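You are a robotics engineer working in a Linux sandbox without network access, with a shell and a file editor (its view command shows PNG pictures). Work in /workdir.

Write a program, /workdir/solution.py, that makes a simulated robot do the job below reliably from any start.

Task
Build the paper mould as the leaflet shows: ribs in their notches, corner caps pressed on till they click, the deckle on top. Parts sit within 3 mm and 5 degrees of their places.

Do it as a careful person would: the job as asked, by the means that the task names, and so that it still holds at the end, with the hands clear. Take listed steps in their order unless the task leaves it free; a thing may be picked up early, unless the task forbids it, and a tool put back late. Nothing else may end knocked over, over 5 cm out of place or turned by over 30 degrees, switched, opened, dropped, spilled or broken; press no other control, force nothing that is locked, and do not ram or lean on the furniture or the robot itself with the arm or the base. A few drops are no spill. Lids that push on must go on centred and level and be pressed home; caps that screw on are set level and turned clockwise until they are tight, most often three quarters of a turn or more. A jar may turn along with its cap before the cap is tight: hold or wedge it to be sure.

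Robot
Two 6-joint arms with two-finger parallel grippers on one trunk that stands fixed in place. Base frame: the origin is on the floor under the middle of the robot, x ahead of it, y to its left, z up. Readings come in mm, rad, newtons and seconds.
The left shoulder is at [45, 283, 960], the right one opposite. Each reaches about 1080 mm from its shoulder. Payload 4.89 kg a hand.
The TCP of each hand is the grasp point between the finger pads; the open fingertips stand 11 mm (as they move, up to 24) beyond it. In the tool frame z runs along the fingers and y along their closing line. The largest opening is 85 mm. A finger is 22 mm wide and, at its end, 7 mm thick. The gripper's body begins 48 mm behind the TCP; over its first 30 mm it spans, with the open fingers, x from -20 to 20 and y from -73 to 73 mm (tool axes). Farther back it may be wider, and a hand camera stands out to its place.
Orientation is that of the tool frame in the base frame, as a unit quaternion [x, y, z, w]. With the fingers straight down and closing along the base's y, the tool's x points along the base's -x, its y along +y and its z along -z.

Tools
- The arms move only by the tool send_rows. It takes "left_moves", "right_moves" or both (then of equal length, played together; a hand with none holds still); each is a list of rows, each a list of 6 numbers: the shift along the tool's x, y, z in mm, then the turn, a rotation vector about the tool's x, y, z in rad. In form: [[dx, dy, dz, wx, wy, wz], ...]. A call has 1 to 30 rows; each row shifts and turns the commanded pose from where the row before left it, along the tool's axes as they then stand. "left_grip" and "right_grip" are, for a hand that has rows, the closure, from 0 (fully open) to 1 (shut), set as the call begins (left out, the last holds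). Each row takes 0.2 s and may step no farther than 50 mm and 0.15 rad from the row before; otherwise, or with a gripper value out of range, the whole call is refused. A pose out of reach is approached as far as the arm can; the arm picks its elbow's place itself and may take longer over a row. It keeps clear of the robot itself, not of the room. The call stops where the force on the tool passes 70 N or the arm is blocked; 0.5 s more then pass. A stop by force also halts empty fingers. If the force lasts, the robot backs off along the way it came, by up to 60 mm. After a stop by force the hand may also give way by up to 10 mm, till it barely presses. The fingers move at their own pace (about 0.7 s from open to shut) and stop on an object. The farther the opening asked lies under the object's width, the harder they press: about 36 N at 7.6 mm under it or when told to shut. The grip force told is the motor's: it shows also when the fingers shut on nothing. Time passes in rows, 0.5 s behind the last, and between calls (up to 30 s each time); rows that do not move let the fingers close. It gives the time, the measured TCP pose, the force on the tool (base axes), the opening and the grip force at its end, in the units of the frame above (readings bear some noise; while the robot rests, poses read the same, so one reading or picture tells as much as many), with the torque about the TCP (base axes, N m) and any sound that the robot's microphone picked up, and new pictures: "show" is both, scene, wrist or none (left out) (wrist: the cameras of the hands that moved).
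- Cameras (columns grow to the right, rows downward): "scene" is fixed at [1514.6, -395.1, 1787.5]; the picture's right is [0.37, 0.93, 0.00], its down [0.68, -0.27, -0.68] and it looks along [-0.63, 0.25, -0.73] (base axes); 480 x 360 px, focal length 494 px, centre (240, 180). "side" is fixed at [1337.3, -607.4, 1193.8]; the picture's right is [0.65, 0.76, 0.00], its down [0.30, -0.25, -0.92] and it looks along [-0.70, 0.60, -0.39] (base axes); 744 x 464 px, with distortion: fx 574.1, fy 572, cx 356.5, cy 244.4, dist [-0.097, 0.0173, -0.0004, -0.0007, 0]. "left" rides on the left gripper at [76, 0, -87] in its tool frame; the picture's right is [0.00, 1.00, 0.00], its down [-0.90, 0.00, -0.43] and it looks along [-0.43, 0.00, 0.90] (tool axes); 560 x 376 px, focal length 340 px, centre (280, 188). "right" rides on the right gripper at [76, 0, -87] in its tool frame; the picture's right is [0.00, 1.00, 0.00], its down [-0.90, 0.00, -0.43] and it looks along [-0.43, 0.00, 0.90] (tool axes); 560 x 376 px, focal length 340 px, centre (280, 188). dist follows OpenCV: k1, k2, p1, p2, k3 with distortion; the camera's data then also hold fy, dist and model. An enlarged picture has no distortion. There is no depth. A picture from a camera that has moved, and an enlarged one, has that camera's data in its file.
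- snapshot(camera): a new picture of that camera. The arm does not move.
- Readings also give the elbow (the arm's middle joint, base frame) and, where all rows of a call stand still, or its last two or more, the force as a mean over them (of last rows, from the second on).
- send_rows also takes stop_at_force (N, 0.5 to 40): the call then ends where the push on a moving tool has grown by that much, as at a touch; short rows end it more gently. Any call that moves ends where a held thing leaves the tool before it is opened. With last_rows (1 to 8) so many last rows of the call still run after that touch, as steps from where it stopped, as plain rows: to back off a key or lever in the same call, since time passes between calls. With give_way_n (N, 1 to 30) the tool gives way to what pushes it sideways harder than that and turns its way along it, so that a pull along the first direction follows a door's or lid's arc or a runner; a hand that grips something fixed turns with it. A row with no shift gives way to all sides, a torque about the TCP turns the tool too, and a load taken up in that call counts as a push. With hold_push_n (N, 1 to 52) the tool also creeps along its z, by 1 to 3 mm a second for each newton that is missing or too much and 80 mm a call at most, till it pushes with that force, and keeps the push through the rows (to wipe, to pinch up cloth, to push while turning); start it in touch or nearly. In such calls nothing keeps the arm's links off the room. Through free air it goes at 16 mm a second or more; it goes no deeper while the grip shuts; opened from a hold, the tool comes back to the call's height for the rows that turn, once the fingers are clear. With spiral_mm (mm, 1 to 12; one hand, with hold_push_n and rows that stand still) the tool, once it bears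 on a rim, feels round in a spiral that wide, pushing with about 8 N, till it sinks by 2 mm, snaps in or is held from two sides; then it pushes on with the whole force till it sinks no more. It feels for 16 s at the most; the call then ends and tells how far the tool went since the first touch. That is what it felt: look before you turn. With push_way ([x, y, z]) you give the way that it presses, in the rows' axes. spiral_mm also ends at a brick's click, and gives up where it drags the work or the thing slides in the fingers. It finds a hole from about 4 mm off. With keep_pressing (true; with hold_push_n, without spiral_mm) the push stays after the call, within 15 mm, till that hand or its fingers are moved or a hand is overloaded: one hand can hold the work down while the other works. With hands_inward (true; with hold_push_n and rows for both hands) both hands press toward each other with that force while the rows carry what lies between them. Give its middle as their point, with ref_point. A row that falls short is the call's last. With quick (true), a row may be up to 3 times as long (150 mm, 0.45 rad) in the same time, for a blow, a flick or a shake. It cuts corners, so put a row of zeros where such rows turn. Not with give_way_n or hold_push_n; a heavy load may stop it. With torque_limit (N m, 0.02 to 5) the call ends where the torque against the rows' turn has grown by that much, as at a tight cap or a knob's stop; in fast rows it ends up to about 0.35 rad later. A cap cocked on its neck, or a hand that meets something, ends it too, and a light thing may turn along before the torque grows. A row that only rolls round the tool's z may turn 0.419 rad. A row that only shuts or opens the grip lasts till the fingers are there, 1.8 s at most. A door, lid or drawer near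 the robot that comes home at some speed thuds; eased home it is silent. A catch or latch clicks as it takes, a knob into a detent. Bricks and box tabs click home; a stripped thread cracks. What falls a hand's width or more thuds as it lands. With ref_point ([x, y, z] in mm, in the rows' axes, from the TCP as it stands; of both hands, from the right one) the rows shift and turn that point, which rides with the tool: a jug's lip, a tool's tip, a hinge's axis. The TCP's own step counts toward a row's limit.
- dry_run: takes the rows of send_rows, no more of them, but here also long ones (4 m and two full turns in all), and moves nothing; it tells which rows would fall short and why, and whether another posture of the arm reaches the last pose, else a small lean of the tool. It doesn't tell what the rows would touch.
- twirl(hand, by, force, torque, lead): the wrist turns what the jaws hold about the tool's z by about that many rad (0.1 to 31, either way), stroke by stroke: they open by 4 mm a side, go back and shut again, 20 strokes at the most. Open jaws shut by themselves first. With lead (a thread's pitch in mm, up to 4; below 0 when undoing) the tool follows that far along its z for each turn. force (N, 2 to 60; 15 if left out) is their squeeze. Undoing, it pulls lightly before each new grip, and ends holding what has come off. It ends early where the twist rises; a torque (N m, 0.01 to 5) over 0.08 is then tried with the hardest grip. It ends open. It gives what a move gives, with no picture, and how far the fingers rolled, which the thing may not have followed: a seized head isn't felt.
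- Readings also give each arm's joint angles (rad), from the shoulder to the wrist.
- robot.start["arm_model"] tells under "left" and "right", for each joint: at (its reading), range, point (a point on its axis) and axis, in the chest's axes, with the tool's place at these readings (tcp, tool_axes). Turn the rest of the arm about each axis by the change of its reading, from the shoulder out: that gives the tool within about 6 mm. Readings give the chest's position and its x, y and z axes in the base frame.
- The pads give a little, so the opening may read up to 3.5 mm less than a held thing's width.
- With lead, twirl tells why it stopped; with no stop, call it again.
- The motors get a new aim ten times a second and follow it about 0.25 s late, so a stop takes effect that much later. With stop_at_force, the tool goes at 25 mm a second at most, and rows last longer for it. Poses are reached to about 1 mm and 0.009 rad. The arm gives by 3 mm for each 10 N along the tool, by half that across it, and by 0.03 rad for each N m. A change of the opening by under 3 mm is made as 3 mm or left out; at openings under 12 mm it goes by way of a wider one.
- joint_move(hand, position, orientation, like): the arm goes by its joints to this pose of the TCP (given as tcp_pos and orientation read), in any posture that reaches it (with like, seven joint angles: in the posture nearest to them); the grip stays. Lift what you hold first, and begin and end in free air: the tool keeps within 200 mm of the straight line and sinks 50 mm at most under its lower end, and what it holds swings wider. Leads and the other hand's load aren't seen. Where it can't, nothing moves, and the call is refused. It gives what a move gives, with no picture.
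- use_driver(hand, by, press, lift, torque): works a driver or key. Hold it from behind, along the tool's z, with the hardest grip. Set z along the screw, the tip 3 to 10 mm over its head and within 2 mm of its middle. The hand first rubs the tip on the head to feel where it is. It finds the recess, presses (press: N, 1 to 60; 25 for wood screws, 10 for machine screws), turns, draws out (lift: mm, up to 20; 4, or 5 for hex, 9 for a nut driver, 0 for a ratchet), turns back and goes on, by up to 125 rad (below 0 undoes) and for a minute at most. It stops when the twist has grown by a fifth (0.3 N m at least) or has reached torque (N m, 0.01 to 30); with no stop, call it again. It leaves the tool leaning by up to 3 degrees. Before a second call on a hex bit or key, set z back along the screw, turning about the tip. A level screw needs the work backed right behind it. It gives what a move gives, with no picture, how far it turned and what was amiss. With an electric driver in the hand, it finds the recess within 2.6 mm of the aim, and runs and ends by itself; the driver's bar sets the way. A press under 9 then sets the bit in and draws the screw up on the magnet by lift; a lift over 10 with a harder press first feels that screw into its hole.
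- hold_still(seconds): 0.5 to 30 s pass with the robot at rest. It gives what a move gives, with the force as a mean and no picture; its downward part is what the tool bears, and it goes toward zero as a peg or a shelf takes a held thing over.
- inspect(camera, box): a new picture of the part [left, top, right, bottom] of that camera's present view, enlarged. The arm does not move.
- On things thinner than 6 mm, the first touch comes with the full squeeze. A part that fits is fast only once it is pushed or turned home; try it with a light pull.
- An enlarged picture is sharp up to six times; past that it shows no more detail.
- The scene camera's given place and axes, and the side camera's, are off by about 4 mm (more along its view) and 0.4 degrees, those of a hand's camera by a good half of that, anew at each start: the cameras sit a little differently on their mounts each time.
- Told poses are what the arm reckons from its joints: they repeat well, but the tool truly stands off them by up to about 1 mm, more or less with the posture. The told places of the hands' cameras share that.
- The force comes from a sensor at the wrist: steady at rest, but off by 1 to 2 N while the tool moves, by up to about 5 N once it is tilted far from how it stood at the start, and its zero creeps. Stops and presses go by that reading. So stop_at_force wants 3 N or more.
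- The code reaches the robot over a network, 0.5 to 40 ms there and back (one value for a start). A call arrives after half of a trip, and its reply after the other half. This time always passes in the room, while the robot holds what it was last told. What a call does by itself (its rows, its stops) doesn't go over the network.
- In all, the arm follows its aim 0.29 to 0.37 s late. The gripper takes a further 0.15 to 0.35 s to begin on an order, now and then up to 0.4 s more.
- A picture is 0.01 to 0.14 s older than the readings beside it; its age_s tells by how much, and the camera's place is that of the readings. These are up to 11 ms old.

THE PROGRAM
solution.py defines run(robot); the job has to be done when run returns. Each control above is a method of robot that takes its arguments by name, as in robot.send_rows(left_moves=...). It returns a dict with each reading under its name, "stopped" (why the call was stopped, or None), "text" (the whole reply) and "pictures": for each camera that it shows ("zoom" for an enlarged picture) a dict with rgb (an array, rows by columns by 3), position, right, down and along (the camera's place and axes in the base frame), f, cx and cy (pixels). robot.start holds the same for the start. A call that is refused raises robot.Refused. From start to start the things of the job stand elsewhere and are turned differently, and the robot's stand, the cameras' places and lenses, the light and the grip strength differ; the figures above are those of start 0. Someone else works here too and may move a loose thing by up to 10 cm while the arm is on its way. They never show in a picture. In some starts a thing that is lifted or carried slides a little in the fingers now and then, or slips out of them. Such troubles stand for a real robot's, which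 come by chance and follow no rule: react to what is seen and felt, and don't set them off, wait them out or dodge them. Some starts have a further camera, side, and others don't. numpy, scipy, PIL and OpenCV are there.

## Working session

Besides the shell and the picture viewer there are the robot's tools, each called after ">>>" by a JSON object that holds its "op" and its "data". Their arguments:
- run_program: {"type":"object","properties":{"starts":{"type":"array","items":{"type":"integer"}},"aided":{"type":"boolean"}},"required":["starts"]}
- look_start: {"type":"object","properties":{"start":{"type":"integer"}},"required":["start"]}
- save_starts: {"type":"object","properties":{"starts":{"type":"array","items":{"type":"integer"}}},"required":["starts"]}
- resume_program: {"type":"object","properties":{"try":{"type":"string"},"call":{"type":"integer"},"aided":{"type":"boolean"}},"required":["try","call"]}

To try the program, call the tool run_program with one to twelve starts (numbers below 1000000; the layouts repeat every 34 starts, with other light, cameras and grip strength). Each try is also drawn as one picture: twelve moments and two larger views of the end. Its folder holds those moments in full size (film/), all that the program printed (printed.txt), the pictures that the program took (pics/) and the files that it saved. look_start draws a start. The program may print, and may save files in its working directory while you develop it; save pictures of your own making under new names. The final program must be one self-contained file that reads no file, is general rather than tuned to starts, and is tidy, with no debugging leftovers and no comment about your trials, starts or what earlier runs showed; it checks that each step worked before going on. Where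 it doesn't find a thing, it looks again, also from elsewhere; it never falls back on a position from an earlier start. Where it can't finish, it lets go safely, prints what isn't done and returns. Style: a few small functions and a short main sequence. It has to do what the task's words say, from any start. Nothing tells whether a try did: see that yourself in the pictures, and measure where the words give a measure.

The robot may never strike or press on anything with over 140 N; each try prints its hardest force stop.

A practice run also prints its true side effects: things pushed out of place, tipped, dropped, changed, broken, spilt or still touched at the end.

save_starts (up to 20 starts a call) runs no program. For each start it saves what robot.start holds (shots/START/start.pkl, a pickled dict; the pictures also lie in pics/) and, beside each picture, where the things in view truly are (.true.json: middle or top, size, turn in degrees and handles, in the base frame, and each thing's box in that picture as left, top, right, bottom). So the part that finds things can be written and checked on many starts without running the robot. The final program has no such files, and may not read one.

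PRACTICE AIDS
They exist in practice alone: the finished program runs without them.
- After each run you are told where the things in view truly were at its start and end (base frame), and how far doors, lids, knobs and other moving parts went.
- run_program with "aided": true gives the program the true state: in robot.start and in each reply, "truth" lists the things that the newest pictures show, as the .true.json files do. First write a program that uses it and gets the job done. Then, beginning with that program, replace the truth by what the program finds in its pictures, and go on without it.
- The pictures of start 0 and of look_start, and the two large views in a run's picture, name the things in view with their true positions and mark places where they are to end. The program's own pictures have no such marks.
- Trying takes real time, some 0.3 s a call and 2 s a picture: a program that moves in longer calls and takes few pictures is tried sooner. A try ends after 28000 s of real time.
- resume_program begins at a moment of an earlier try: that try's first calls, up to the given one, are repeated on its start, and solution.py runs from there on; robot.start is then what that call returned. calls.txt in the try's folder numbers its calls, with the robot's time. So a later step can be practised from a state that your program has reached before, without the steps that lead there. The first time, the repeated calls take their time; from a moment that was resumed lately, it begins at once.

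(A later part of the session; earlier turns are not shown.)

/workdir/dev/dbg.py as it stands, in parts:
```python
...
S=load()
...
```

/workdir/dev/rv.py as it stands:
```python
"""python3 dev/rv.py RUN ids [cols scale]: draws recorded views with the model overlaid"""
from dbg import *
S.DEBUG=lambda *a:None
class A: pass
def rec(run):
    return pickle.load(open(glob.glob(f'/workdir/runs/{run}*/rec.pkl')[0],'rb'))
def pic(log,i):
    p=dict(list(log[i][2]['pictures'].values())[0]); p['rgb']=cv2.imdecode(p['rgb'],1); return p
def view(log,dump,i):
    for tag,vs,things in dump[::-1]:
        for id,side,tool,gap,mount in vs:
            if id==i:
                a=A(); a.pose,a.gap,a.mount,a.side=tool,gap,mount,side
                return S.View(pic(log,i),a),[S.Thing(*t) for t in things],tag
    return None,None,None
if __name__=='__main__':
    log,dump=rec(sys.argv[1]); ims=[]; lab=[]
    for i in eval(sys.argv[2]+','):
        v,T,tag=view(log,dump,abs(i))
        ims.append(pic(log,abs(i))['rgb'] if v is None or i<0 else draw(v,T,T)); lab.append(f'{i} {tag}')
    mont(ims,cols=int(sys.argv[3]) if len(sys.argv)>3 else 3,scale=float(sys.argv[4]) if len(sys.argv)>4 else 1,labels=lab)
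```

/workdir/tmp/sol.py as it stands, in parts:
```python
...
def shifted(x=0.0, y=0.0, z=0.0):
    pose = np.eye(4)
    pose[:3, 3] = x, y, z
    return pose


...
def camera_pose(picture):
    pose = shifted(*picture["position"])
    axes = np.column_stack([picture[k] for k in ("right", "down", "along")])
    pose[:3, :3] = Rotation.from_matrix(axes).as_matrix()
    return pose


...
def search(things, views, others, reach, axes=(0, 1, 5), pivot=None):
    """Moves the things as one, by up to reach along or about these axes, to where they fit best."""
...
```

>>> {"op": "run_program", "data": {"starts": [100,101,102,104,106,107,108,113]}}

```text
start 100: the program ran to its end; ended at 481 s after 368 calls; force stops 0; side effects: none; picture: runs/020_start100/film.png
truly, at the start (base frame, mm): labelled side rail middle [633.0, -83.0, 759.0], turned -178.0 degrees; plain side rail middle [714.0, -152.0, 757.0], turned -179.0 degrees; end rail middle [471.0, -123.0, 751.0], turned 6.0 degrees; end rail middle [687.0, 6.0, 753.0], turned -65.0 degrees; mould rib middle [1018.0, -133.0, 747.0], turned -7.0 degrees; mould rib middle [854.0, -69.0, 747.0], turned -67.0 degrees; mould rib middle [842.0, -207.0, 747.0], turned -106.0 degrees; mould rib middle [953.0, -121.0, 747.0], turned -13.0 degrees; wire screen middle [451.0, 87.0, 757.0], turned -6.0 degrees; deckle frame middle [937.0, 69.0, 746.0], turned 6.0 degrees; corner cap middle [311.0, -48.0, 748.0], turned 34.0 degrees; corner cap middle [411.0, -132.0, 748.0], turned -32.0 degrees; corner cap middle [419.0, -96.0, 748.0], turned -177.0 degrees; corner cap middle [345.0, -163.0, 748.0], turned 23.0 degrees; mould leaflet middle [763.0, 332.0, 873.0], turned 5.0 degrees
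truly, at the end (base frame, mm): labelled side rail middle [650.0, -48.0, 759.0], turned 0.0 degrees; plain side rail middle [651.0, 90.0, 759.0], turned 180.0 degrees; end rail middle [556.0, 22.0, 753.0], turned 0.0 degrees; end rail middle [744.0, 21.0, 753.0], turned 0.0 degrees; mould rib middle [701.0, 19.0, 757.0], turned 0.0 degrees; mould rib middle [599.0, 21.0, 757.0], turned 0.0 degrees; mould rib middle [633.0, 22.0, 757.0], turned 179.0 degrees; mould rib middle [667.0, 20.0, 757.0], turned 0.0 degrees; wire screen middle [651.0, 21.0, 765.0], turned 0.0 degrees; deckle frame middle [937.0, 69.0, 746.0], turned 6.0 degrees; corner cap middle [311.0, -48.0, 748.0], turned 34.0 degrees; corner cap middle [411.0, -132.0, 748.0], turned -32.0 degrees; corner cap middle [419.0, -96.0, 748.0], turned -177.0 degrees; corner cap middle [345.0, -163.0, 748.0], turned 23.0 degrees
screen: the screen has slipped
screen: the frame is no longer where it was
screen: the frame is no longer where it was
screen: the frame is no longer where it was
screen: the frame is no longer where it was
Not done: screen, cap 1, cap 2, cap 3, cap 4, deckle

start 101: the program ran to its end; ended at 1437 s after 971 calls; force stops 0; side effects: none; picture: runs/020_start101/film.png
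truly, at the start (base frame, mm): labelled side rail middle [649.0, -47.0, 759.0], turned -2.0 degrees; plain side rail middle [618.0, -155.0, 757.0], turned 177.0 degrees; end rail middle [464.0, -120.0, 751.0], turned 1.0 degrees; end rail middle [425.0, -108.0, 751.0], turned 0.0 degrees; mould rib middle [815.0, -116.0, 747.0], turned -176.0 degrees; mould rib middle [849.0, -113.0, 747.0], turned -3.0 degrees; mould rib middle [970.0, -80.0, 747.0], turned 144.0 degrees; mould rib middle [665.0, 58.0, 749.0], turned -122.0 degrees; wire screen middle [438.0, 82.0, 757.0], turned 3.0 degrees; deckle frame middle [918.0, 119.0, 746.0], turned -23.0 degrees; corner cap middle [718.0, -97.0, 748.0], turned -44.0 degrees; corner cap middle [520.0, -106.0, 748.0], turned 9.0 degrees; corner cap middle [382.0, -180.0, 748.0], turned -62.0 degrees; corner cap middle [376.0, -126.0, 748.0], turned 97.0 degrees; mould leaflet middle [558.0, 294.0, 873.0], turned 1.0 degrees
truly, at the end (base frame, mm): labelled side rail middle [652.0, -50.0, 759.0], turned 0.0 degrees; plain side rail middle [652.0, 88.0, 759.0], turned -180.0 degrees; end rail middle [557.0, 19.0, 753.0], turned 0.0 degrees; end rail middle [745.0, 19.0, 753.0], turned 0.0 degrees; mould rib middle [601.0, 18.0, 757.0], turned -180.0 degrees; mould rib middle [635.0, 18.0, 757.0], turned 0.0 degrees; mould rib middle [703.0, 18.0, 757.0], turned -180.0 degrees; mould rib middle [669.0, 20.0, 757.0], turned -180.0 degrees; wire screen middle [652.0, 19.0, 765.0], turned 0.0 degrees; deckle frame middle [918.0, 119.0, 746.0], turned -23.0 degrees; corner cap middle [558.0, 88.0, 775.0], turned -44.0 degrees; corner cap middle [558.0, -50.0, 775.0], turned 8.0 degrees; corner cap middle [746.0, 88.0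, 775.0], turned -61.0 degrees; corner cap middle [746.0, -50.0, 775.0], turned 97.0 degrees; mould leaflet middle [558.0, 294.0, 873.0], turned 1.0 degrees
cap 4: the cap is not in its place
cap 4: no loose cap is in sight
cap 4: no loose cap is in sight
cap 4: no loose cap is in sight
cap 4: no loose cap is in sight
Not done: cap 4, deckle

start 102: the program ran to its end; ended at 636 s after 374 calls; force stops 0; side effects: none; picture: runs/020_start102/film.png
truly, at the start (base frame, mm): labelled side rail middle [650.0, -49.0, 759.0], turned 0.0 degrees; plain side rail middle [685.0, -174.0, 757.0], turned -178.0 degrees; end rail middle [490.0, -113.0, 751.0], turned 15.0 degrees; end rail middle [426.0, -101.0, 751.0], turned 0.0 degrees; mould rib middle [637.0, -121.0, 747.0], turned 85.0 degrees; mould rib middle [745.0, 102.0, 749.0], turned -162.0 degrees; mould rib middle [883.0, -118.0, 747.0], turned -14.0 degrees; mould rib middle [968.0, -133.0, 747.0], turned -154.0 degrees; wire screen middle [350.0, 85.0, 757.0], turned -5.0 degrees; deckle frame middle [912.0, 69.0, 746.0], turned -1.0 degrees; corner cap middle [343.0, -36.0, 748.0], turned 53.0 degrees; corner cap middle [656.0, -4.0, 750.0], turned -149.0 degrees; corner cap middle [383.0, -116.0, 748.0], turned -163.0 degrees; corner cap middle [621.0, 67.0, 750.0], turned -63.0 degrees; mould leaflet middle [694.0, 328.0, 873.0], turned 8.0 degrees
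truly, at the end (base frame, mm): labelled side rail middle [651.0, -49.0, 759.0], turned 0.0 degrees; plain side rail middle [650.0, 89.0, 759.0], turned 179.0 degrees; end rail middle [745.0, 20.0, 753.0], turned 0.0 degrees; end rail middle [556.0, 21.0, 753.0], turned 0.0 degrees; mould rib middle [637.0, -123.0, 747.0], turned 85.0 degrees; mould rib middle [600.0, 20.0, 757.0], turned 0.0 degrees; mould rib middle [634.0, 19.0, 757.0], turned 0.0 degrees; mould rib middle [667.0, 21.0, 757.0], turned -180.0 degrees; wire screen middle [350.0, 85.0, 757.0], turned -5.0 degrees; deckle frame middle [912.0, 69.0, 746.0], turned -1.0 degrees; corner cap middle [343.0, -36.0, 748.0], turned 53.0 degrees; corner cap middle [735.0, -109.0, 748.0], turned -148.0 degrees; corner cap middle [383.0, -116.0, 748.0], turned -163.0 degrees; corner cap middle [494.0, 35.0, 748.0], turned -64.0 degrees
end rail 1: the fingers met something on the way to the end rail
rib 2: the rib does not sit in the fingers
rib 4: no hold takes a rib to its place
rib 4: no hold takes a rib to its place
rib 4: no hold takes a rib to its place
rib 4: no hold takes a rib to its place
rib 4: no hold takes a rib to its place
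Not done: rib 4, screen, cap 1, cap 2, cap 3, cap 4, deckle

start 104: the program ran to its end; ended at 1437 s after 994 calls; force stops 0; side effects: none; picture: runs/020_start104/film.png
truly, at the start (base frame, mm): labelled side rail middle [701.0, -79.0, 759.0], turned -158.0 degrees; plain side rail middle [721.0, -181.0, 757.0], turned 169.0 degrees; end rail middle [619.0, 38.0, 753.0], turned -124.0 degrees; end rail middle [397.0, -73.0, 751.0], turned -10.0 degrees; mould rib middle [889.0, -114.0, 747.0], turned 3.0 degrees; mould rib middle [848.0, -131.0, 747.0], turned 0.0 degrees; mould rib middle [1029.0, -114.0, 747.0], turned 1.0 degrees; mould rib middle [950.0, -124.0, 747.0], turned -6.0 degrees; wire screen middle [380.0, 123.0, 757.0], turned -8.0 degrees; deckle frame middle [928.0, 101.0, 746.0], turned -165.0 degrees; corner cap middle [565.0, -157.0, 748.0], turned 177.0 degrees; corner cap middle [298.0, -133.0, 748.0], turned 88.0 degrees; corner cap middle [446.0, -192.0, 748.0], turned -87.0 degrees; corner cap middle [305.0, 2.0, 748.0], turned -43.0 degrees; mould leaflet middle [594.0, 338.0, 873.0], turned 1.0 degrees
truly, at the end (base frame, mm): labelled side rail middle [652.0, -50.0, 759.0], turned 0.0 degrees; plain side rail middle [653.0, 88.0, 759.0], turned 180.0 degrees; end rail middle [746.0, 19.0, 753.0], turned 0.0 degrees; end rail middle [558.0, 20.0, 753.0], turned 0.0 degrees; mould rib middle [635.0, 18.0, 757.0], turned 0.0 degrees; mould rib middle [601.0, 18.0, 757.0], turned 0.0 degrees; mould rib middle [703.0, 20.0, 757.0], turned -1.0 degrees; mould rib middle [669.0, 17.0, 757.0], turned 0.0 degrees; wire screen middle [652.0, 19.0, 765.0], turned 0.0 degrees; deckle frame middle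 [928.0, 101.0, 746.0], turned -165.0 degrees; corner cap middle [558.0, -50.0, 775.0], turned 176.0 degrees; corner cap middle [747.0, 88.0, 775.0], turned 88.0 degrees; corner cap middle [746.0, -51.0, 775.0], turned -89.0 degrees; corner cap middle [559.0, 88.0, 775.0], turned -44.0 degrees; mould leaflet middle [594.0, 338.0, 873.0], turned 1.0 degrees
cap 4: the cap is not in its place
cap 4: no loose cap is in sight
cap 4: no loose cap is in sight
cap 4: no loose cap is in sight
cap 4: no loose cap is in sight
Not done: cap 4, deckle

start 106: the program ran to its end; ended at 681 s after 483 calls; force stops 0; side effects: none; picture: runs/020_start106/film.png
truly, at the start (base frame, mm): labelled side rail middle [689.0, 56.0, 759.0], turned -136.0 degrees; plain side rail middle [694.0, -254.0, 757.0], turned 1.0 degrees; end rail middle [704.0, -77.0, 753.0], turned -94.0 degrees; end rail middle [626.0, -163.0, 751.0], turned 89.0 degrees; mould rib middle [865.0, -192.0, 747.0], turned 12.0 degrees; mould rib middle [915.0, -192.0, 747.0], turned 5.0 degrees; mould rib middle [949.0, -186.0, 747.0], turned -1.0 degrees; mould rib middle [1053.0, -173.0, 747.0], turned -8.0 degrees; wire screen middle [420.0, 56.0, 757.0], turned 3.0 degrees; deckle frame middle [941.0, 47.0, 746.0], turned -1.0 degrees; mould leaflet middle [681.0, 273.0, 873.0], turned 0.0 degrees
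truly, at the end (base frame, mm): labelled side rail middle [701.0, -98.0, 759.0], turned 0.0 degrees; plain side rail middle [701.0, 40.0, 759.0], turned -180.0 degrees; end rail middle [795.0, -29.0, 753.0], turned 0.0 degrees; end rail middle [607.0, -29.0, 753.0], turned 180.0 degrees; mould rib middle [650.0, -30.0, 757.0], turned 0.0 degrees; mould rib middle [684.0, -31.0, 757.0], turned 0.0 degrees; mould rib middle [718.0, -30.0, 757.0], turned 0.0 degrees; mould rib middle [752.0, -29.0, 757.0], turned 0.0 degrees; wire screen middle [702.0, -28.0, 765.0], turned 0.0 degrees; deckle frame middle [702.0, -29.0, 773.0], turned 0.0 degrees; corner cap middle [607.0, -98.0, 775.0], turned 52.0 degrees; corner cap middle [795.0, 40.0, 775.0], turned 109.0 degrees; corner cap middle [607.0, 40.0, 775.0], turned 52.0 degrees
The mould is built.

start 107: the program ran to its end; ended at 1261 s after 919 calls; force stops 0; side effects: none; picture: runs/020_start107/film.png
truly, at the start (base frame, mm): labelled side rail middle [750.0, 1.0, 759.0], turned 0.0 degrees; plain side rail middle [750.0, -105.0, 757.0], turned 180.0 degrees; end rail middle [577.0, -57.0, 751.0], turned 0.0 degrees; end rail middle [535.0, -69.0, 751.0], turned -2.0 degrees; mould rib middle [793.0, 83.0, 749.0], turned 134.0 degrees; mould rib middle [725.0, -45.0, 747.0], turned -86.0 degrees; mould rib middle [923.0, -91.0, 747.0], turned 144.0 degrees; mould rib middle [1019.0, -87.0, 747.0], turned -10.0 degrees; wire screen middle [522.0, 135.0, 757.0], turned -5.0 degrees; deckle frame middle [1053.0, 99.0, 746.0], turned -3.0 degrees; corner cap middle [786.0, -162.0, 748.0], turned -125.0 degrees; corner cap middle [486.0, 13.0, 748.0], turned 92.0 degrees; corner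 cap middle [668.0, -152.0, 748.0], turned -121.0 degrees; corner cap middle [430.0, 1.0, 748.0], turned -62.0 degrees; mould leaflet middle [805.0, 382.0, 873.0], turned -4.0 degrees
truly, at the end (base frame, mm): labelled side rail middle [751.0, 1.0, 759.0], turned -1.0 degrees; plain side rail middle [751.0, 138.0, 759.0], turned 180.0 degrees; end rail middle [657.0, 70.0, 753.0], turned 0.0 degrees; end rail middle [845.0, 69.0, 753.0], turned 0.0 degrees; mould rib middle [700.0, 70.0, 757.0], turned 0.0 degrees; mould rib middle [734.0, 70.0, 757.0], turned -180.0 degrees; mould rib middle [768.0, 69.0, 757.0], turned -180.0 degrees; mould rib middle [802.0, 68.0, 757.0], turned 0.0 degrees; wire screen middle [751.0, 70.0, 765.0], turned 0.0 degrees; deckle frame middle [1053.0, 99.0, 746.0], turned -3.0 degrees; corner cap middle [786.0, -162.0, 748.0], turned -125.0 degrees; corner cap middle [486.0, 14.0, 748.0], turned 96.0 degrees; corner cap middle [657.0, 2.0, 775.0], turned -121.0 degrees; corner cap middle [430.0, 1.0, 748.0], turned -62.0 degrees
end rail 1: the end rail is not in the fingers
cap 1: the cap is not in its place
cap 1: the cap does not go into its place
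cap 1: the cap does not go into its place
cap 1: the cap does not go into its place
cap 1: the cap does not go into its place
Not done: cap 1, cap 2, cap 3, cap 4, deckle

start 108: the program ran to its end; ended at 207 s after 127 calls; force stops 0; side effects: none; picture: runs/020_start108/film.png
truly, at the start (base frame, mm): labelled side rail middle [600.0, -49.0, 759.0], turned 0.0 degrees; plain side rail middle [606.0, 104.0, 759.0], turned -1.0 degrees; end rail middle [598.0, -153.0, 751.0], turned 72.0 degrees; end rail middle [382.0, -111.0, 751.0], turned 16.0 degrees; mould rib middle [783.0, -130.0, 747.0], turned -59.0 degrees; mould rib middle [784.0, -203.0, 747.0], turned 82.0 degrees; mould rib middle [944.0, -141.0, 747.0], turned 165.0 degrees; mould rib middle [889.0, -125.0, 747.0], turned 174.0 degrees; wire screen middle [371.0, 86.0, 757.0], turned 4.0 degrees; deckle frame middle [869.0, 62.0, 746.0], turned 8.0 degrees; corner cap middle [521.0, -7.0, 750.0], turned -82.0 degrees; corner cap middle [278.0, -106.0, 748.0], turned -161.0 degrees; corner cap middle [242.0, -56.0, 748.0], turned 65.0 degrees; corner cap middle [617.0, -89.0, 748.0], turned 130.0 degrees; mould leaflet middle [585.0, 321.0, 873.0], turned 9.0 degrees
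truly, at the end (base frame, mm): labelled side rail middle [600.0, -49.0, 759.0], turned 0.0 degrees; plain side rail middle [606.0, 104.0, 759.0], turned -1.0 degrees; end rail middle [598.0, -153.0, 751.0], turned 72.0 degrees; end rail middle [382.0, -111.0, 751.0], turned 16.0 degrees; mould rib middle [783.0, -130.0, 747.0], turned -59.0 degrees; mould rib middle [784.0, -203.0, 747.0], turned 82.0 degrees; mould rib middle [944.0, -141.0, 747.0], turned 165.0 degrees; mould rib middle [889.0, -125.0, 747.0], turned 174.0 degrees; wire screen middle [371.0, 86.0, 757.0], turned 4.0 degrees; deckle frame middle [869.0, 62.0, 746.0], turned 8.0 degrees; corner cap middle [444.0, -46.0, 748.0], turned -82.0 degrees; corner cap middle [278.0, -106.0, 748.0], turned -161.0 degrees; corner cap middle [242.0, -56.0, 748.0], turned 65.0 degrees; corner cap middle [617.0, -89.0, 748.0], turned 130.0 degrees; mould leaflet middle [585.0, 321.0, 873.0], turned 9.0 degrees
labelled side rail: a side rail lies on the mat and cannot be moved
labelled side rail: a side rail lies on the mat and cannot be moved
labelled side rail: a side rail lies on the mat and cannot be moved
labelled side rail: a side rail lies on the mat and cannot be moved
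labelled side rail: a side rail lies on the mat and cannot be moved
Not done: labelled side rail, plain side rail, end rail 1, end rail 2, rib 1, rib 2, rib 3, rib 4, screen, cap 1, cap 2, cap 3, cap 4, deckle

start 113: the program ran to its end; ended at 732 s after 507 calls; force stops 0; side effects: none; picture: runs/020_start113/film.png
truly, at the start (base frame, mm): labelled side rail middle [628.0, 15.0, 759.0], turned -9.0 degrees; plain side rail middle [706.0, -120.0, 757.0], turned 174.0 degrees; end rail middle [485.0, -53.0, 751.0], turned -3.0 degrees; end rail middle [386.0, -64.0, 751.0], turned -2.0 degrees; mould rib middle [727.0, -44.0, 747.0], turned 83.0 degrees; mould rib middle [576.0, 85.0, 749.0], turned -109.0 degrees; mould rib middle [790.0, 157.0, 748.0], turned 167.0 degrees; mould rib middle [699.0, 154.0, 749.0], turned 148.0 degrees; wire screen middle [411.0, 151.0, 757.0], turned 1.0 degrees; deckle frame middle [949.0, 21.0, 746.0], turned 66.0 degrees; corner cap middle [536.0, -70.0, 748.0], turned 27.0 degrees; corner cap middle [328.0, -164.0, 748.0], turned -91.0 degrees; corner cap middle [625.0, -63.0, 748.0], turned -131.0 degrees; corner cap middle [432.0, -41.0, 748.0], turned -172.0 degrees; mould leaflet middle [595.0, 359.0, 873.0], turned -4.0 degrees
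truly, at the end (base frame, mm): labelled side rail middle [653.0, 1.0, 759.0], turned 0.0 degrees; plain side rail middle [653.0, 140.0, 759.0], turned 180.0 degrees; end rail middle [558.0, 71.0, 753.0], turned 0.0 degrees; end rail middle [746.0, 70.0, 753.0], turned 0.0 degrees; mould rib middle [636.0, 70.0, 757.0], turned 180.0 degrees; mould rib middle [602.0, 70.0, 757.0], turned 0.0 degrees; mould rib middle [704.0, 70.0, 757.0], turned 180.0 degrees; mould rib middle [670.0, 70.0, 757.0], turned 180.0 degrees; wire screen middle [653.0, 70.0, 765.0], turned 0.0 degrees; deckle frame middle [653.0, 71.0, 773.0], turned 0.0 degrees; corner cap middle [559.0, 1.0, 775.0], turned 27.0 degrees; corner cap middle [747.0, 139.0, 775.0], turned -90.0 degrees; corner cap middle [559.0, 140.0, 775.0], turned -137.0 degrees; corner cap middle [747.0, 1.0, 775.0], turned -173.0 degrees; mould leaflet middle [595.0, 359.0, 873.0], turned -4.0 degrees
cap 2: the cap is not in the fingers
The mould is built.
```

```bash
cd /workdir && cat > dev/near.py <<'EOF'
"""python3 dev/near.py RUN PATTERN before after [nth]: log lines round the nth match"""
import sys,glob,re
L=[re.sub(r'stopped in row (\d+)[^\[(]*(\([a-z ]*\))?[^\[(]*',r'stop\1 ',l.rstrip()) for l in open(glob.glob(f'/workdir/runs/{sys.argv[1]}/log.txt')[0]) if 'settle' not in l and 'trials' not in l]
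ix=[i for i,l in enumerate(L) if re.search(sys.argv[2],l)]
i=ix[int(sys.argv[5]) if len(sys.argv)>5 else 0]
for l in L[max(0,i-int(sys.argv[3])):i+int(sys.argv[4])+1]: print(l[:170])
EOF
python3 dev/near.py 020_start100 TROUBLE 14 6; echo; python3 dev/near.py 020_start101 TROUBLE 5 4; echo; python3 dev/near.py 020_start104 TROUBLE 4 4; echo; python3 dev/near.py 020_start107 "TROUBLE the cap" 4 4; grep -h "single <cap" runs/020_start1*/log.txt | awk '{print $(NF-5)}' | tr '\n' ' '
```

```text
#307 screen <screen [649.9  19.3 790. ] 0.0> 0.96 (v305 v306 v307)
#307 frame 0.88 [0.74 0.55 -0.17|-1 -1 1.2] (v305 v306 v307)
#310 screen <screen [648.2  20.2 789.7] -0.1> 1.00 (v308 v309 v310)
#310 frame 0.97 [-0.82 -0.41 0.33|3 -1 -1.5] (v308 v309 v310)
#310 holes [1.42 2.68 1.41 1.58 1.56 0.37 1.56 1.26]
#311 carry 159.61 [-0.6 14.2 -0.4] [  0.7 -14.1   0.1]
#314 screen <screen [650.5  20.4 782.4] -0.1> 1.00 (v312 v313 v314)
#314 frame 0.98 [0.47 0.18 0.03|-4 1 2.3] (v312 v313 v314)
#317 screen <screen [649.3  22.1 782.1] -0.1> 1.00 (v315 v316 v317)
#317 frame 0.98 [-0.58 -0.04 0.21|4 -1 -2.1] (v315 v316 v317)
#317 holes [ 0.34  0.61  0.34  1.16  0.38 -1.46  0.38 -0.48]
#318 threaded 11.00 10.96 stop11 ([0.5 0.  0.6] [1.1 0.1 0.4])
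#319 carry 158.12 [ 0.  14.2 -1.1] [  0.8 -14.1  -0.5]
#322 screen <screen [652.4  20.  782.9] -2.1> 0.13 (v320 v321 v322)
#326 TROUBLE the screen has slipped
#327 put back P[652.4 114.5 859.4][-171.6   -0.3   89.8] 85.20 v327
#331 put back P[653.4 -73.2 857. ][171.7  -0.5 -90. ] 85.20 v331
#339   single <side rail [647.9  91.4 742.7] 179.5> 0.58 [-0.65 -1.10 -0.00|0 -0 -5.2]
#339   single <side rail [639.5 -49.3 742.5] -0.4> 0.68 [-0.01 -0.18 -0.00|-0 0 0.3]
#339 frame 0.32 [-0.38 -0.00 0.33|-3 -1 -0.4] (v337 v338 v339)
#339 TROUBLE the frame is no longer where it was

#454 SOUND heard: snap
#454 pressed 25 [0.09 -0.29 0.47|1 -4 -3.6] [-4.6  1.7 25.5] snap
#460 frame 0.97 [0.66 0.22 0.76|1 -0 -5.5] (v458 v459 v460)
#460   single <cap [746.3  88.6 767.5] -0.6> 0.00 [0.00 -0.00 -0.00|0 0 0.0]
#460 placed <cap [746.3  88.6 767.5] -0.6> False 0.45 (v458 v459 v460)
#460 TROUBLE the cap is not in its place
#461 put back P[676.2   6.9 908.9][179.8 -25.5 150.2] 85.20 v461
#468 frame 0.98 [0.11 -0.35 0.06|-0 -0 -0.6] (v466 v467 v468)
#471 frame 0.98 [-0.02 0.01 -0.09|-0 0 0.1] (v469 v470 v471)
#471   single <cap [746.   88.3 767.4] 0.0> 0.00 [-0.00 -0.00 0.00|-0 -0 0.0]

#477 pressed 25 [-0.49 -0.21 0.18|-6 -13 0.3] [-3.5  0.2 23.6] snap
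#483 frame 0.97 [0.70 -0.49 0.08|-1 0 -1.1] (v481 v482 v483)
#483   single <cap [747.   87.6 767. ] -0.1> 0.00 [0.00 0.00 0.00|-0 0 -0.0]
#483 placed <cap [747.   87.6 767. ] -0.1> False 0.59 (v481 v482 v483)
#483 TROUBLE the cap is not in its place
#484 put back P[677.3   7.9 913. ][179.9 -25.1 149.9] 85.20 v484
#491 frame 0.98 [0.00 0.19 -0.13|-0 0 -0.0] (v489 v490 v491)
#494 frame 0.99 [-0.69 0.17 0.76|0 0 0.2] (v492 v493 v494)
#494   single <cap [746.   87.4 767.6] 0.0> 0.00 [0.00 0.00 0.00|0 0 0.0]

#374 pressed 25 [-0.34 -0.23 -0.80|1 -4 6.6] [-3.8  1.7 24.8] snap
#380 frame 0.99 [0.29 -1.46 1.03|-1 2 -9.9] (v378 v379 v380)
#380   single <cap [654.4   1.3 766.7] -0.4> 0.00 [0.00 0.00 0.00|0 0 0.0]
#380 placed <cap [654.4   1.3 766.7] -0.4> False 0.46 (v378 v379 v380)
#380 TROUBLE the cap is not in its place
#381 put back P[749.3  36.4 903.2][179.7 -25.4  90.2] 85.10 v381
#388 frame 0.99 [0.27 0.03 -0.13|-0 -0 0.2] (v386 v387 v388)
#391 frame 0.99 [0.03 0.02 0.25|0 0 -0.0] (v389 v390 v391)
#391   single <cap [654.8   0.9 766.8] -0.0> 0.00 [0.00 0.00 -0.00|-0 -0 -0.0]
0.95 0.96 0.96 0.00 0.00 0.99 1.00 1.00 0.00 0.00 1.00 0.96 0.95 0.88 0.00 0.00 1.00 0.97 0.96 0.92 
```

```bash
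cd /workdir && python3 dev/near.py 020_start102 "TROUBLE the fingers" 3 1; python3 dev/near.py 020_start102 "TROUBLE the rib" 4 12; python3 dev/near.py 020_start102 "TROUBLE no hold" 1 8; grep loose runs/020_start102/log.txt | tail -1 | cut -c1-600; python3 dev/near.py 020_start113 "TROUBLE" 4 12 | cut -c1-140
```

```text
#160 STEP end rail 1
#160 fit in <end rail [ 489.9 -112.3  740.1] -75.3> right P[ 0. -0. 31.][180.   0.  -0.]
#162 refit <end rail [ 490.7 -113.3  739.8] -75.0> 0.91 v162
#165 TROUBLE the fingers met something on the way to the end rail
#166 put back P[ 491.1 -113.7  785.1][179.8   0.  -75.2] 32.10 v166
#253 fit in <rib [ 637.2 -121.7  739.2] -5.3> right P[-0.   0.  26.5][180.   0. 180.]
#255 refit <rib [ 637.6 -122.5  739.1] -5.2> 0.99 v255
#259 gripped <rib [ 637.6 -122.5  739.1] -5.2> 8.00 [0.83 -0.22 0.43|0 4 3.5]
#262 held <rib [635.   20.6 803.8] 89.6> (0.28 0.25 0.27) [0.01 -1.13 -0.03|-0 1 -1.3] (v262)
#262 TROUBLE the rib does not sit in the fingers
#263 put back P[633.9  19.8 829.9][179.9  -0.2 -90.3] 8.00 v263
#272   single <side rail [649.7  90.  742.1] 179.3> 0.89 [-0.94 -0.10 -0.00|-0 -0 -1.9]
#272   single <side rail [649.6 -47.8 742. ] -0.4> 0.87 [-0.39 0.57 -0.00|-0 -0 8.8]
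#272 frame 0.71 [0.97 0.02 -0.26|2 -0 -0.1] (v270 v271 v272)
#280 loose (<screen [350.1  86.1 755.4] -5.3> <deckle [912.8  68.7 739.7] -0.5> <rib [ 884.6 -118.5  739.8] 76.0> <rib [ 969.5 -132.8  740.5] -64.5> <cap [ 735.4 -108.8  
#280 STEP rib 2
#280 fit in <rib [ 884.6 -118.5  739.8] 76.0> right P[-0.   0.  26.5][180.   0. 180.]
#282 refit <rib [ 884.2 -117.2  739.8] 76.5> 0.96 v282
#286 gripped <rib [ 884.2 -117.2  739.8] 76.5> 8.00 [-0.18 1.08 -0.92|1 -2 -3.8]
#289 held <rib [633.7  20.8 804.3] 90.1> (0.97 0.53) [-0.31 -1.36 -0.06|0 -1 0.1] (v289)
#289 frame 0.71 [0.99 -0.47 0.17|-3 3 3.4] (v289)
#292 held <rib [633.7  22.1 767.4] 90.2> (0.90 0.95) [0.90 -0.07 -0.34|-2 -19 -0.1] (v291 v292)
#337 STEP rib 4
#337 TROUBLE no hold takes a rib to its place
#338 put back P[650.4 -12.3 910.2][-179.7  -25.    89.8] 85.30 v338
#345   single <side rail [649.7  89.6 741.9] 179.3> 0.95 [0.08 0.32 -0.00|-0 -0 -0.6]
#345   single <side rail [650.3 -47.9 742. ] -0.3> 0.76 [0.15 1.42 -0.00|-0 -0 -1.3]
#345 frame 0.79 [0.08 0.04 -0.64|0 1 -0.3] (v343 v344 v345)
#345 STEP rib 4
#345 TROUBLE no hold takes a rib to its place
#346 put back P[650.5 -12.3 909.6][-179.6  -24.9   89.8] 85.30 v346
#353   single <side rail [650.1  90.  741.3] 179.3> 0.96 [-0.35 -0.33 -0.00|-0 -0 0.7]
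#280 loose (<screen [350.1  86.1 755.4] -5.3> <deckle [912.8  68.7 739.7] -0.5> <rib [ 884.6 -118.5  739.8] 76.0> <rib [ 969.5 -132.8  740.5] -64.5> <cap [ 735.4 -108.8  738.6] 0.3> <cap [494.1  34.6 738.6] 0.0> <cap [343.  -35.5 739.4] 0.0> <cap [ 384.1 -116.4  739.8] 0.0> <rib [688.5 108.9 739.4] 0.2>) ()
#367 STEP cap 2
#367 fit in <cap [624.8 -63.3 740.4] -0.0> left P[-0.   0.  26.5][-180.    0.  150.]
#369 refit <cap [624.5 -63.4 740.3] -0.0> 1.00 v369
#373 gripped <cap [624.5 -63.4 740.3] -0.0> 0.00 [-0.65 -0.42 0.33|8 -2 -1.7]
#373 TROUBLE the cap is not in the fingers
#374 put back P[624.9 -64.1 766.5][-179.6    0.1  150.1] 0.00 v374
#381 frame 0.99 [-0.11 -0.15 -0.16|0 -0 -0.7] (v379 v380 v381)
#390 loose (<deckle [948.4  21.  741. ] 66.6> <cap [432.4 -41.4 740.3] 0.0> <cap [ 328.  -164.3  740.3] 0.0> <cap [571.5 -74.1 740.5] -0.0>)
#390 STEP cap 2
#390 fit in <cap [571.5 -74.1 740.5] -0.0> right P[-0.  -0.  26.5][-180.    0. -150.]
#392 refit <cap [571.6 -74.2 740.4] 0.0> 1.00 v392
#396 gripped <cap [571.6 -74.2 740.4] 0.0> 12.70 [0.86 2.56 -1.91|1 -4 -0.2]
#399 held <cap [556.5 140.3 825.1] 0.1> (0.92 0.92) [0.13 -0.26 -0.03|0 -1 -0.0] (v399)
#399 frame 0.94 [0.14 0.52 -0.67|-1 0 1.9] (v399)
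#402 held <cap [556.7 140.7 791.8] -0.0> (0.96 0.96) [-0.14 -0.11 0.25|-1 3 -0.0] (v401 v402)
#402 frame 0.98 [-0.01 -0.06 0.04|-0 1 -1.8] (v401 v402)
#402 pin 0.94 [-0.26 0.07 -0.00|-0 0 0.0]
```

```bash
cd /workdir && python3 dev/rv.py 020_start102 '262,289,291,270' 2 1.2
```

```text
(no output)
```

View /workdir/tmp/a.png

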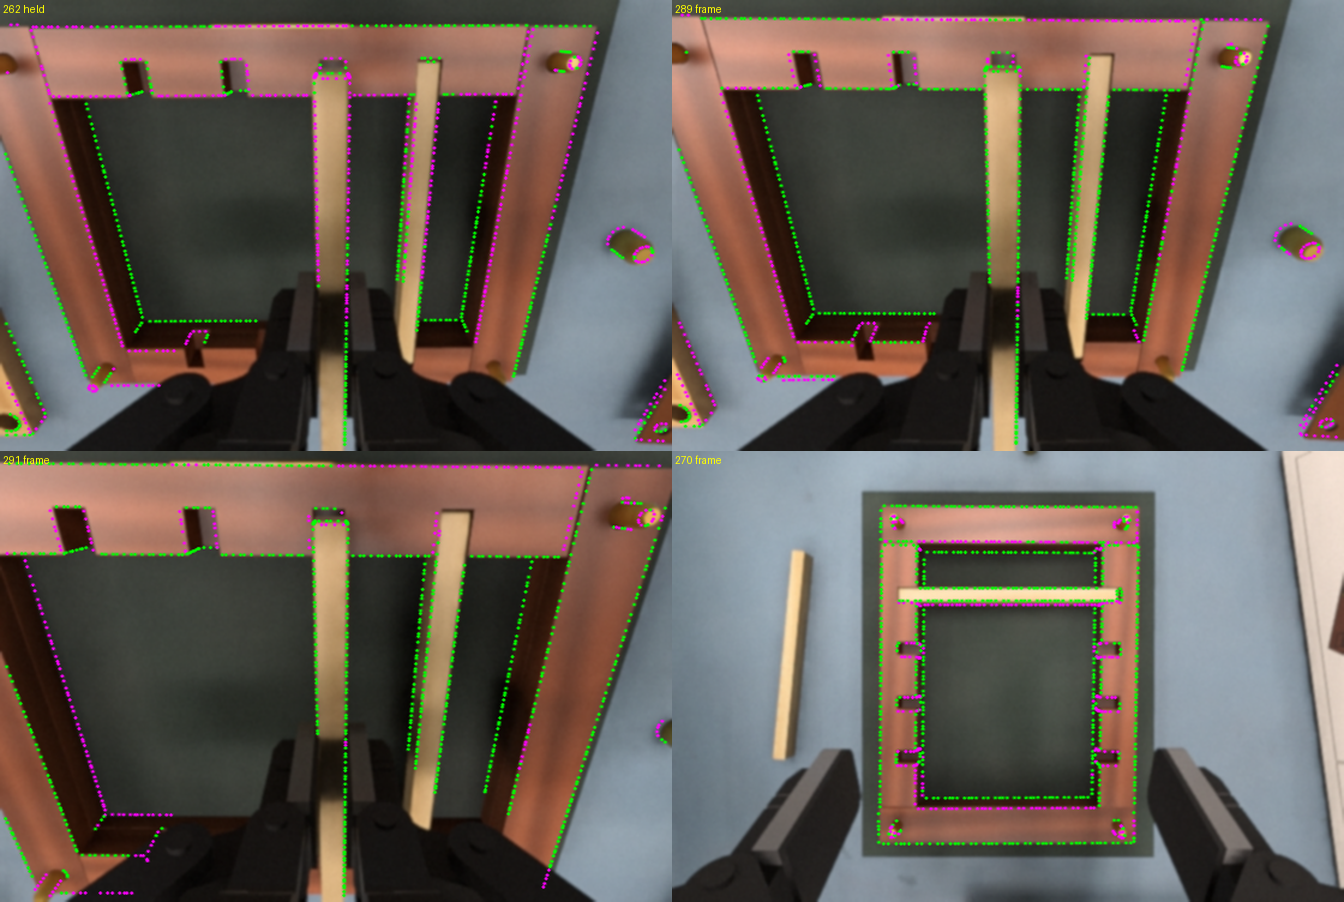

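```bash
cd /workdir && grep -h "trials" runs/020_start102/log.txt | cut -c1-140; grep -h "trials" runs/020_start1{00,01,04,06,07,08,13}/log.txt | cut -c1-150 | head -70
```

```text
#45 trials screen 0.95/0.72 0.68/0.27 0.66/0.28 0.62/0.29
#45 trials deckle 0.87/0.93 0.47/0.43
#45 trials side rail 0.91/0.74 0.79/0.91 0.64/0.45 0.53/0.46
#45 trials end rail 0.87/0.68 0.69/0.77 0.55/0.33
#45 trials rib 0.95/0.89 0.94/0.95 0.94/0.75 0.76/0.88 0.67/0.00 0.47/0.20 0.47/0.49
#45 trials cap 0.95/0.65 0.93/0.58 0.78/0.54 0.73/0.62 0.62/0.00 0.58/0.00 0.50/0.00 0.49/0.00 0.48/0.32 0.48/0.14 0.47/0.00
#62 trials cap 0.64/0.54 0.50/0.14 0.47/0.07 0.47/0.10 0.47/0.13 0.46/0.11 0.45/0.21
#84 trials cap 0.74/0.80 0.50/0.29 0.46/0.11 0.46/0.30
#181 trials end rail 0.87/0.66
#280 trials rib 0.94/0.65 0.85/1.00 0.81/0.98
#45 trials screen 0.94/0.94 0.67/0.46 0.66/0.41 0.61/0.49
#45 trials deckle 0.91/0.90 0.47/0.41 0.45/0.41 0.45/0.40
#45 trials side rail 0.79/0.96 0.77/0.92 0.72/0.46 0.59/0.47
#45 trials end rail 0.90/0.96 0.78/0.93 0.46/0.21
#45 trials rib 0.89/0.96 0.88/0.96 0.82/0.86 0.80/0.82
#45 trials cap 0.80/0.95 0.78/0.87 0.78/0.86 0.73/0.98 0.67/0.39 0.55/0.00 0.52/0.00 0.52/0.39 0.51/0.00 0.50/0.06 0.47/0.33 0.47/0.00
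#45 trials screen 0.96/1.00 0.68/0.49 0.66/0.37 0.62/0.53
#45 trials deckle 0.89/0.90 0.50/0.47 0.47/0.50
#45 trials side rail 0.89/0.86 0.75/0.97 0.61/0.49 0.60/0.46
#45 trials end rail 0.79/0.89 0.79/0.93 0.48/0.17 0.46/0.19
#45 trials rib 0.91/0.88 0.91/0.87 0.90/0.86 0.89/0.95 0.49/0.45
#45 trials cap 0.89/1.00 0.86/1.00 0.80/0.78 0.79/0.75 0.63/0.06 0.53/0.00 0.52/0.00 0.46/0.13
#479 trials cap 0.72/0.00 0.66/0.00 0.58/0.00 0.58/0.00 0.58/0.20 0.58/0.00 0.58/0.20 0.57/0.00 0.57/0.00
#496 trials cap 0.68/0.37 0.68/0.35 0.68/0.48 0.66/0.38 0.49/0.00 0.48/0.20 0.47/0.18 0.47/0.37 0.47/0.29
#518 trials cap 0.68/0.38 0.68/0.29 0.67/0.25 0.66/0.32 0.49/0.00 0.46/0.09 0.46/0.26 0.46/0.33 0.46/0.13
#536 trials cap 0.69/0.35 0.68/0.33 0.67/0.31 0.67/0.23 0.49/0.00 0.47/0.12 0.47/0.25 0.47/0.29 0.46/0.19
#554 trials cap 0.69/0.35 0.67/0.48 0.67/0.37 0.66/0.53 0.66/0.27 0.47/0.24 0.47/0.32 0.47/0.24 0.47/0.13
#576 trials cap 0.69/0.36 0.67/0.29 0.66/0.26 0.66/0.30 0.48/0.45 0.47/0.30 0.47/0.28 0.47/0.09 0.46/0.21
#594 trials cap 0.73/0.00 0.69/0.30 0.68/0.38 0.67/0.32 0.66/0.22 0.49/0.00 0.48/0.25 0.47/0.53 0.47/0.13
#620 trials cap 0.69/0.37 0.68/0.40 0.67/0.45 0.65/0.27 0.60/0.45 0.47/0.22 0.47/0.31 0.47/0.23 0.46/0.15
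#642 trials cap 0.69/0.38 0.67/0.21 0.66/0.35 0.65/0.31 0.53/0.39 0.47/0.18 0.46/0.13 0.46/0.36 0.46/0.18
#660 trials cap 0.70/0.32 0.69/0.30 0.66/0.35 0.66/0.24 0.54/0.39 0.48/0.00 0.47/0.13 0.47/0.23 0.46/0.18
#678 trials cap 0.68/0.40 0.67/0.43 0.67/0.34 0.66/0.33 0.57/0.42 0.47/0.18 0.47/0.21 0.47/0.34 0.47/0.32
#700 trials cap 0.68/0.37 0.67/0.32 0.66/0.36 0.66/0.27 0.52/0.42 0.47/0.16 0.46/0.22 0.46/0.20 0.45/0.32
#718 trials cap 0.68/0.33 0.68/0.39 0.67/0.36 0.66/0.29 0.52/0.42 0.47/0.11 0.46/0.16 0.46/0.30 0.46/0.19
#744 trials cap 0.69/0.43 0.68/0.35 0.68/0.43 0.67/0.45 0.56/0.39 0.48/0.23 0.47/0.29 0.47/0.33 0.47/0.36
#766 trials cap 0.68/0.24 0.68/0.36 0.66/0.27 0.66/0.33 0.54/0.39 0.47/0.23 0.46/0.30 0.46/0.17 0.46/0.26
#784 trials cap 0.68/0.29 0.68/0.37 0.67/0.28 0.66/0.26 0.54/0.39 0.47/0.10 0.47/0.23 0.47/0.28 0.46/0.20
#802 trials cap 0.69/0.40 0.69/0.34 0.67/0.38 0.65/0.33 0.53/0.50 0.48/0.33 0.47/0.26 0.47/0.25 0.46/0.25
#824 trials cap 0.69/0.30 0.68/0.33 0.66/0.31 0.66/0.33 0.52/0.50 0.46/0.36 0.46/0.21 0.46/0.35 0.46/0.36
#842 trials cap 0.69/0.35 0.68/0.44 0.68/0.30 0.66/0.26 0.52/0.50 0.48/0.24 0.47/0.18 0.47/0.29 0.46/0.23
#868 trials cap 0.70/0.34 0.68/0.43 0.67/0.40 0.66/0.22 0.49/0.39 0.47/0.34 0.47/0.21 0.46/0.29 0.46/0.29
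#890 trials cap 0.69/0.26 0.69/0.26 0.66/0.36 0.65/0.31 0.49/0.39 0.46/0.33 0.46/0.18 0.46/0.17 0.46/0.28
#908 trials cap 0.70/0.24 0.68/0.32 0.67/0.35 0.66/0.30 0.49/0.39 0.47/0.09 0.46/0.22 0.46/0.12 0.46/0.23
#926 trials cap 0.68/0.43 0.67/0.45 0.67/0.34 0.64/0.35 0.53/0.45 0.47/0.16 0.47/0.33 0.47/0.20 0.47/0.29
#948 trials cap 0.68/0.30 0.68/0.27 0.67/0.35 0.65/0.33 0.53/0.45 0.48/0.16 0.47/0.16 0.46/0.22 0.46/0.27
#966 trials cap 0.68/0.34 0.67/0.34 0.67/0.31 0.66/0.27 0.53/0.45 0.47/0.13 0.47/0.21 0.47/0.16 0.46/0.25
#45 trials screen 0.98/0.95 0.68/0.29 0.66/0.39 0.62/0.57
#45 trials deckle 0.88/0.88 0.47/0.42
#45 trials side rail 0.86/0.94 0.86/0.92 0.73/0.47 0.61/0.58
#45 trials end rail 0.84/0.94 0.80/0.89
#45 trials rib 0.95/0.88 0.94/0.87 0.86/0.97 0.84/0.84
#45 trials cap 0.84/0.86 0.81/0.80 0.78/0.97 0.56/0.21 0.54/0.00 0.53/0.25 0.50/0.06 0.46/0.52 0.45/0.00
#62 trials cap 0.65/0.87
#502 trials cap 0.69/0.00 0.61/0.00 0.60/0.00 0.58/0.00 0.57/0.00 0.57/0.25 0.56/0.22 0.55/0.25 0.55/0.20
#519 trials cap 0.66/0.27 0.66/0.30 0.66/0.30 0.65/0.35 0.49/0.00 0.46/0.29 0.45/0.20
#541 trials cap 0.67/0.36 0.66/0.38 0.66/0.38 0.66/0.32 0.49/0.00
#559 trials cap 0.67/0.36 0.67/0.20 0.66/0.41 0.65/0.32 0.49/0.00 0.45/0.19
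#577 trials cap 0.66/0.35 0.66/0.28 0.65/0.42 0.65/0.46 0.58/0.35 0.52/0.38 0.45/0.20 0.45/0.17
#599 trials cap 0.67/0.37 0.67/0.38 0.66/0.37 0.65/0.26 0.45/0.24
#617 trials cap 0.69/0.00 0.67/0.26 0.67/0.31 0.66/0.35 0.66/0.27 0.45/0.19 0.45/0.17
#643 trials cap 0.67/0.32 0.66/0.24 0.66/0.40 0.66/0.27 0.59/0.37 0.48/0.33 0.46/0.15 0.46/0.27
#665 trials cap 0.67/0.34 0.67/0.29 0.66/0.38 0.66/0.30 0.51/0.14 0.46/0.40
#683 trials cap 0.67/0.26 0.67/0.28 0.66/0.35 0.66/0.31 0.59/0.00 0.47/0.40 0.45/0.26 0.45/0.24
#701 trials cap 0.67/0.27 0.66/0.28 0.65/0.42 0.65/0.30 0.53/0.39 0.49/0.43 0.46/0.46
#723 trials cap 0.67/0.33 0.67/0.35 0.66/0.28 0.66/0.41 0.49/0.00 0.47/0.42 0.45/0.28 0.45/0.25
#741 trials cap 0.67/0.30 0.67/0.30 0.67/0.00 0.67/0.35 0.66/0.33 0.46/0.35
#767 trials cap 0.66/0.30 0.66/0.32 0.65/0.30 0.65/0.38 0.46/0.17 0.46/0.33 0.45/0.42
#789 trials cap 0.67/0.32 0.67/0.32 0.66/0.40 0.65/0.31 0.48/0.46 0.45/0.39 0.45/0.22
#807 trials cap 0.67/0.33 0.67/0.34 0.66/0.35 0.66/0.29
#825 trials cap 0.67/0.47 0.66/0.33 0.66/0.30 0.66/0.28 0.46/0.23 0.45/0.20
#847 trials cap 0.67/0.32 0.66/0.31 0.66/0.31 0.66/0.39 0.45/0.26
#865 trials cap 0.67/0.26 0.67/0.30 0.67/0.37 0.66/0.30 0.61/0.00 0.45/0.23
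#891 trials cap 0.66/0.30 0.66/0.42 0.66/0.32 0.66/0.28 0.47/0.20 0.47/0.25 0.46/0.14
#913 trials cap 0.67/0.25 0.67/0.38 0.66/0.26 0.65/0.32 0.45/0.31 0.45/0.24
#931 trials cap 0.67/0.41 0.67/0.31 0.66/0.34 0.66/0.29 0.48/0.20 0.46/0.00
#949 trials cap 0.66/0.41 0.66/0.25 0.66/0.27 0.65/0.30 0.48/0.07 0.47/0.21 0.46/0.27 0.45/0.15
#971 trials cap 0.67/0.17 0.67/0.34 0.66/0.39 0.65/0.37 0.47/0.06 0.46/0.28 0.45/0.25
#989 trials cap 0.67/0.35 0.66/0.28 0.66/0.39 0.66/0.30 0.60/0.13 0.46/0.13 0.45/0.18
#45 trials screen 0.97/1.00 0.66/0.34 0.65/0.33 0.61/0.55
```

```bash
cd /workdir && for k in 101 106 113; do grep -h "gripped" runs/020_start$k/log.txt | sed -e 's/.*> [0-9.]* \[//; s/|.*//' | tr '\n' ';'; echo; done; for k in 100 101 102 104 106 107 108 113; do grep -h -A3 "gripped" runs/020_start$k/log.txt | grep -m3 " held " | sed -e 's/.*) \[\([^|]*\)|.*/\1/' | tr '\n' ';'; grep calibration runs/020_start$k/log.txt | cut -c16-140; done
```

```text
0.23 0.53 0.76;-0.60 0.15 -1.37;0.44 -0.10 0.22;0.05 -0.76 -0.60;0.49 0.08 -0.61;0.07 -0.25 0.67;0.52 -0.38 -0.34;1.00 -1.50 0.50;0.52 -0.37 0.27;0.14 0.46 0.02;0.24 0.50 0.59;-0.27 -0.25 -0.30;-0.02 0.11 1.45;0.90 0.61 -0.41;
-0.31 0.12 -0.34;-0.40 0.90 -0.11;0.59 -0.52 -0.09;0.42 -0.29 0.42;0.53 -0.09 1.23;-0.04 1.51 1.31;-0.55 -0.48 0.03;0.57 1.41 -1.57;-0.33 -0.55 -0.04;0.17 0.78 -0.01;-0.42 0.22 -0.13;-0.13 0.44 -0.93;-0.32 0.75 0.25;0.17 0.27 -0.39;-0.58 0.62 0.17;0.24 -0.64 -0.15;
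-0.69 -0.64 0.24;0.46 0.43 0.21;-2.76 0.64 0.15;0.05 -0.39 -0.17;-0.31 0.38 -0.42;-0.77 0.30 0.70;-0.30 0.97 -0.05;0.02 0.45 0.75;1.07 -0.32 -0.79;-0.84 -0.80 -0.04;-0.67 -0.78 0.87;0.16 -0.41 0.59;-0.65 -0.42 0.33;0.86 2.56 -1.91;-0.24 -0.17 -0.21;-0.14 0.56 -2.14;0.16 -1.53 -0.76;
0.04 0.41 -0.05;0.15 -0.53 0.41;0.03 0.05 0.03; 0.71 P[650.4  20.4 739.2][-0. -0. -0.] ([-1.25 -0.32 -3.30|1 -4 4.4] [1.58 -1.18 -2.54|-2 -1 -1.0])
0.05 -0.01 -0.09;-0.38 0.07 -0.18;-0.00 -0.04 -0.02; 0.89 P[650.   20.4 739.2][ 0. -0. -0.] ([-1.03 0.61 -0.32|-4 -2 2.2] [-1.86 -0.50 -0.02|-2 -1 3.9])
-0.14 -1.32 -0.07;0.84 -0.73 0.11;0.27 -1.08 0.03; 0.90 P[650.1  20.1 738.7][ 0. -0.  0.] ([-1.55 1.01 -4.39|-3 3 1.5] [-1.46 -2.72 2.05|3 9 3.9])
-0.20 -0.31 0.09;-0.10 0.39 0.12;-0.06 -0.07 0.05; 0.88 P[650.7  19.7 739.1][-0. -0. -0.] ([-3.68 2.45 3.70|2 -1 -3.6] [-0.67 -1.69 6.71|2 -1 -1.3])
0.18 0.47 0.30;0.03 0.44 0.07;-0.18 -0.02 0.23; 0.95 P[699.6 -30.5 738.9][ 0.   0.  -0.1] ([0.57 0.91 -3.97|1 -2 6.1] [0.84 -1.38 1.45|3 -4 2.4])
-0.27 -0.05 -0.24;-0.28 0.71 0.07;0.01 0.70 0.45; 0.96 P[749.6  69.3 739. ][-0. -0.  0.] ([0.29 -2.06 -5.69|-4 -1 -2.2] [-0.82 -1.99 -0.92|-0 1 -2.6])
0.16 0.41 0.12; 0.84 P[600.1  19.1 738.9][-0. -0.  0.] ([1.20 -3.16 -0.86|-6 2 -2.5] [0.57 -1.77 -1.06|-6 -1 -0.2])
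0.64 -0.12 -0.08;0.06 0.02 -0.40;0.85 -0.19 -0.12; 0.93 P[650.   69.8 739.7][ 0.  -0.   0.1] ([0.08 1.19 -1.89|-4 1 1.3] [1.23 -0.30 -0.29|5 1 1.1])
```

```bash
cd /workdir/dev && python3 - <<'EOF'
from rv import *
for run in ('020_start102','020_start113'):
    log,dump=rec(run); st=log[0][2]; last={}; M={}; out=[]
    for side in('left','right'):
        tool=S.shifted(*st[side+'_tcp_pos']); tool[:3,:3]=S.Rotation.from_matrix(np.transpose(st['arm_model'][side]['tool_axes'])).as_matrix()
        M[side]=np.linalg.inv(tool)@S.camera_pose(st['pictures'][side])
    for i,(n,kw,r) in enumerate(log):
        for side in('left','right'):
            if side+'_tcp_pos' in r and n=='send_rows': last[side]=np.array(r[side+'_tcp_pos'])
        if n=='snapshot':
            p=list(r['pictures'].values())[0]; side=kw['camera']
            out.append(np.linalg.norm((S.camera_pose(p)@np.linalg.inv(M[side]))[:3,3]-last[side]))
            if i<4: print({k:v for k,v in p.items() if k!='rgb'}, list(r))
    print(np.round(out[:60],1), np.percentile(out,[50,90,99]))
EOF
```

```text
[0.4 0.5 0.5 0.5 0.4 0.6 0.7 0.8 0.8 0.5 1.2 1.2 0.6 0.3 0.6 0.1 0.2 0.5 0.5 0.1 0.6 0.6 0.6 1.  0.5 0.2 0.9 0.9 0.3 0.6 0.8 0.4 0.3 0.5 0.6 0.3 0.7 1.3 0.8 1.  1.  0.1 0.5 0.3 0.4 0.5 0.3 0.3 0.4
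 0.1 0.3 0.2 0.3 0.3 0.2 0.8 0.9 0.8 0.8 0.8] [0.6  0.98 1.2 ]
[0.7 0.4 0.6 0.5 0.3 0.4 0.3 0.4 0.5 0.6 1.1 1.  0.5 0.6 0.6 0.3 0.5 0.3 0.6 0.1 0.6 0.4 0.1 0.3 0.4 0.5 0.4 0.3 0.3 0.6 0.3 0.8 1.  0.4 0.2 0.2 0.2 0.5 0.3 0.3 0.4 0.5 0.7 0.9 0.9 1.  0.9 1.1 0.8
 0.8 0.4 0.8 0.8 0.9 0.4 0.3 0.8 0.5 0.7 0.6] [0.48 0.85 1.09]
```

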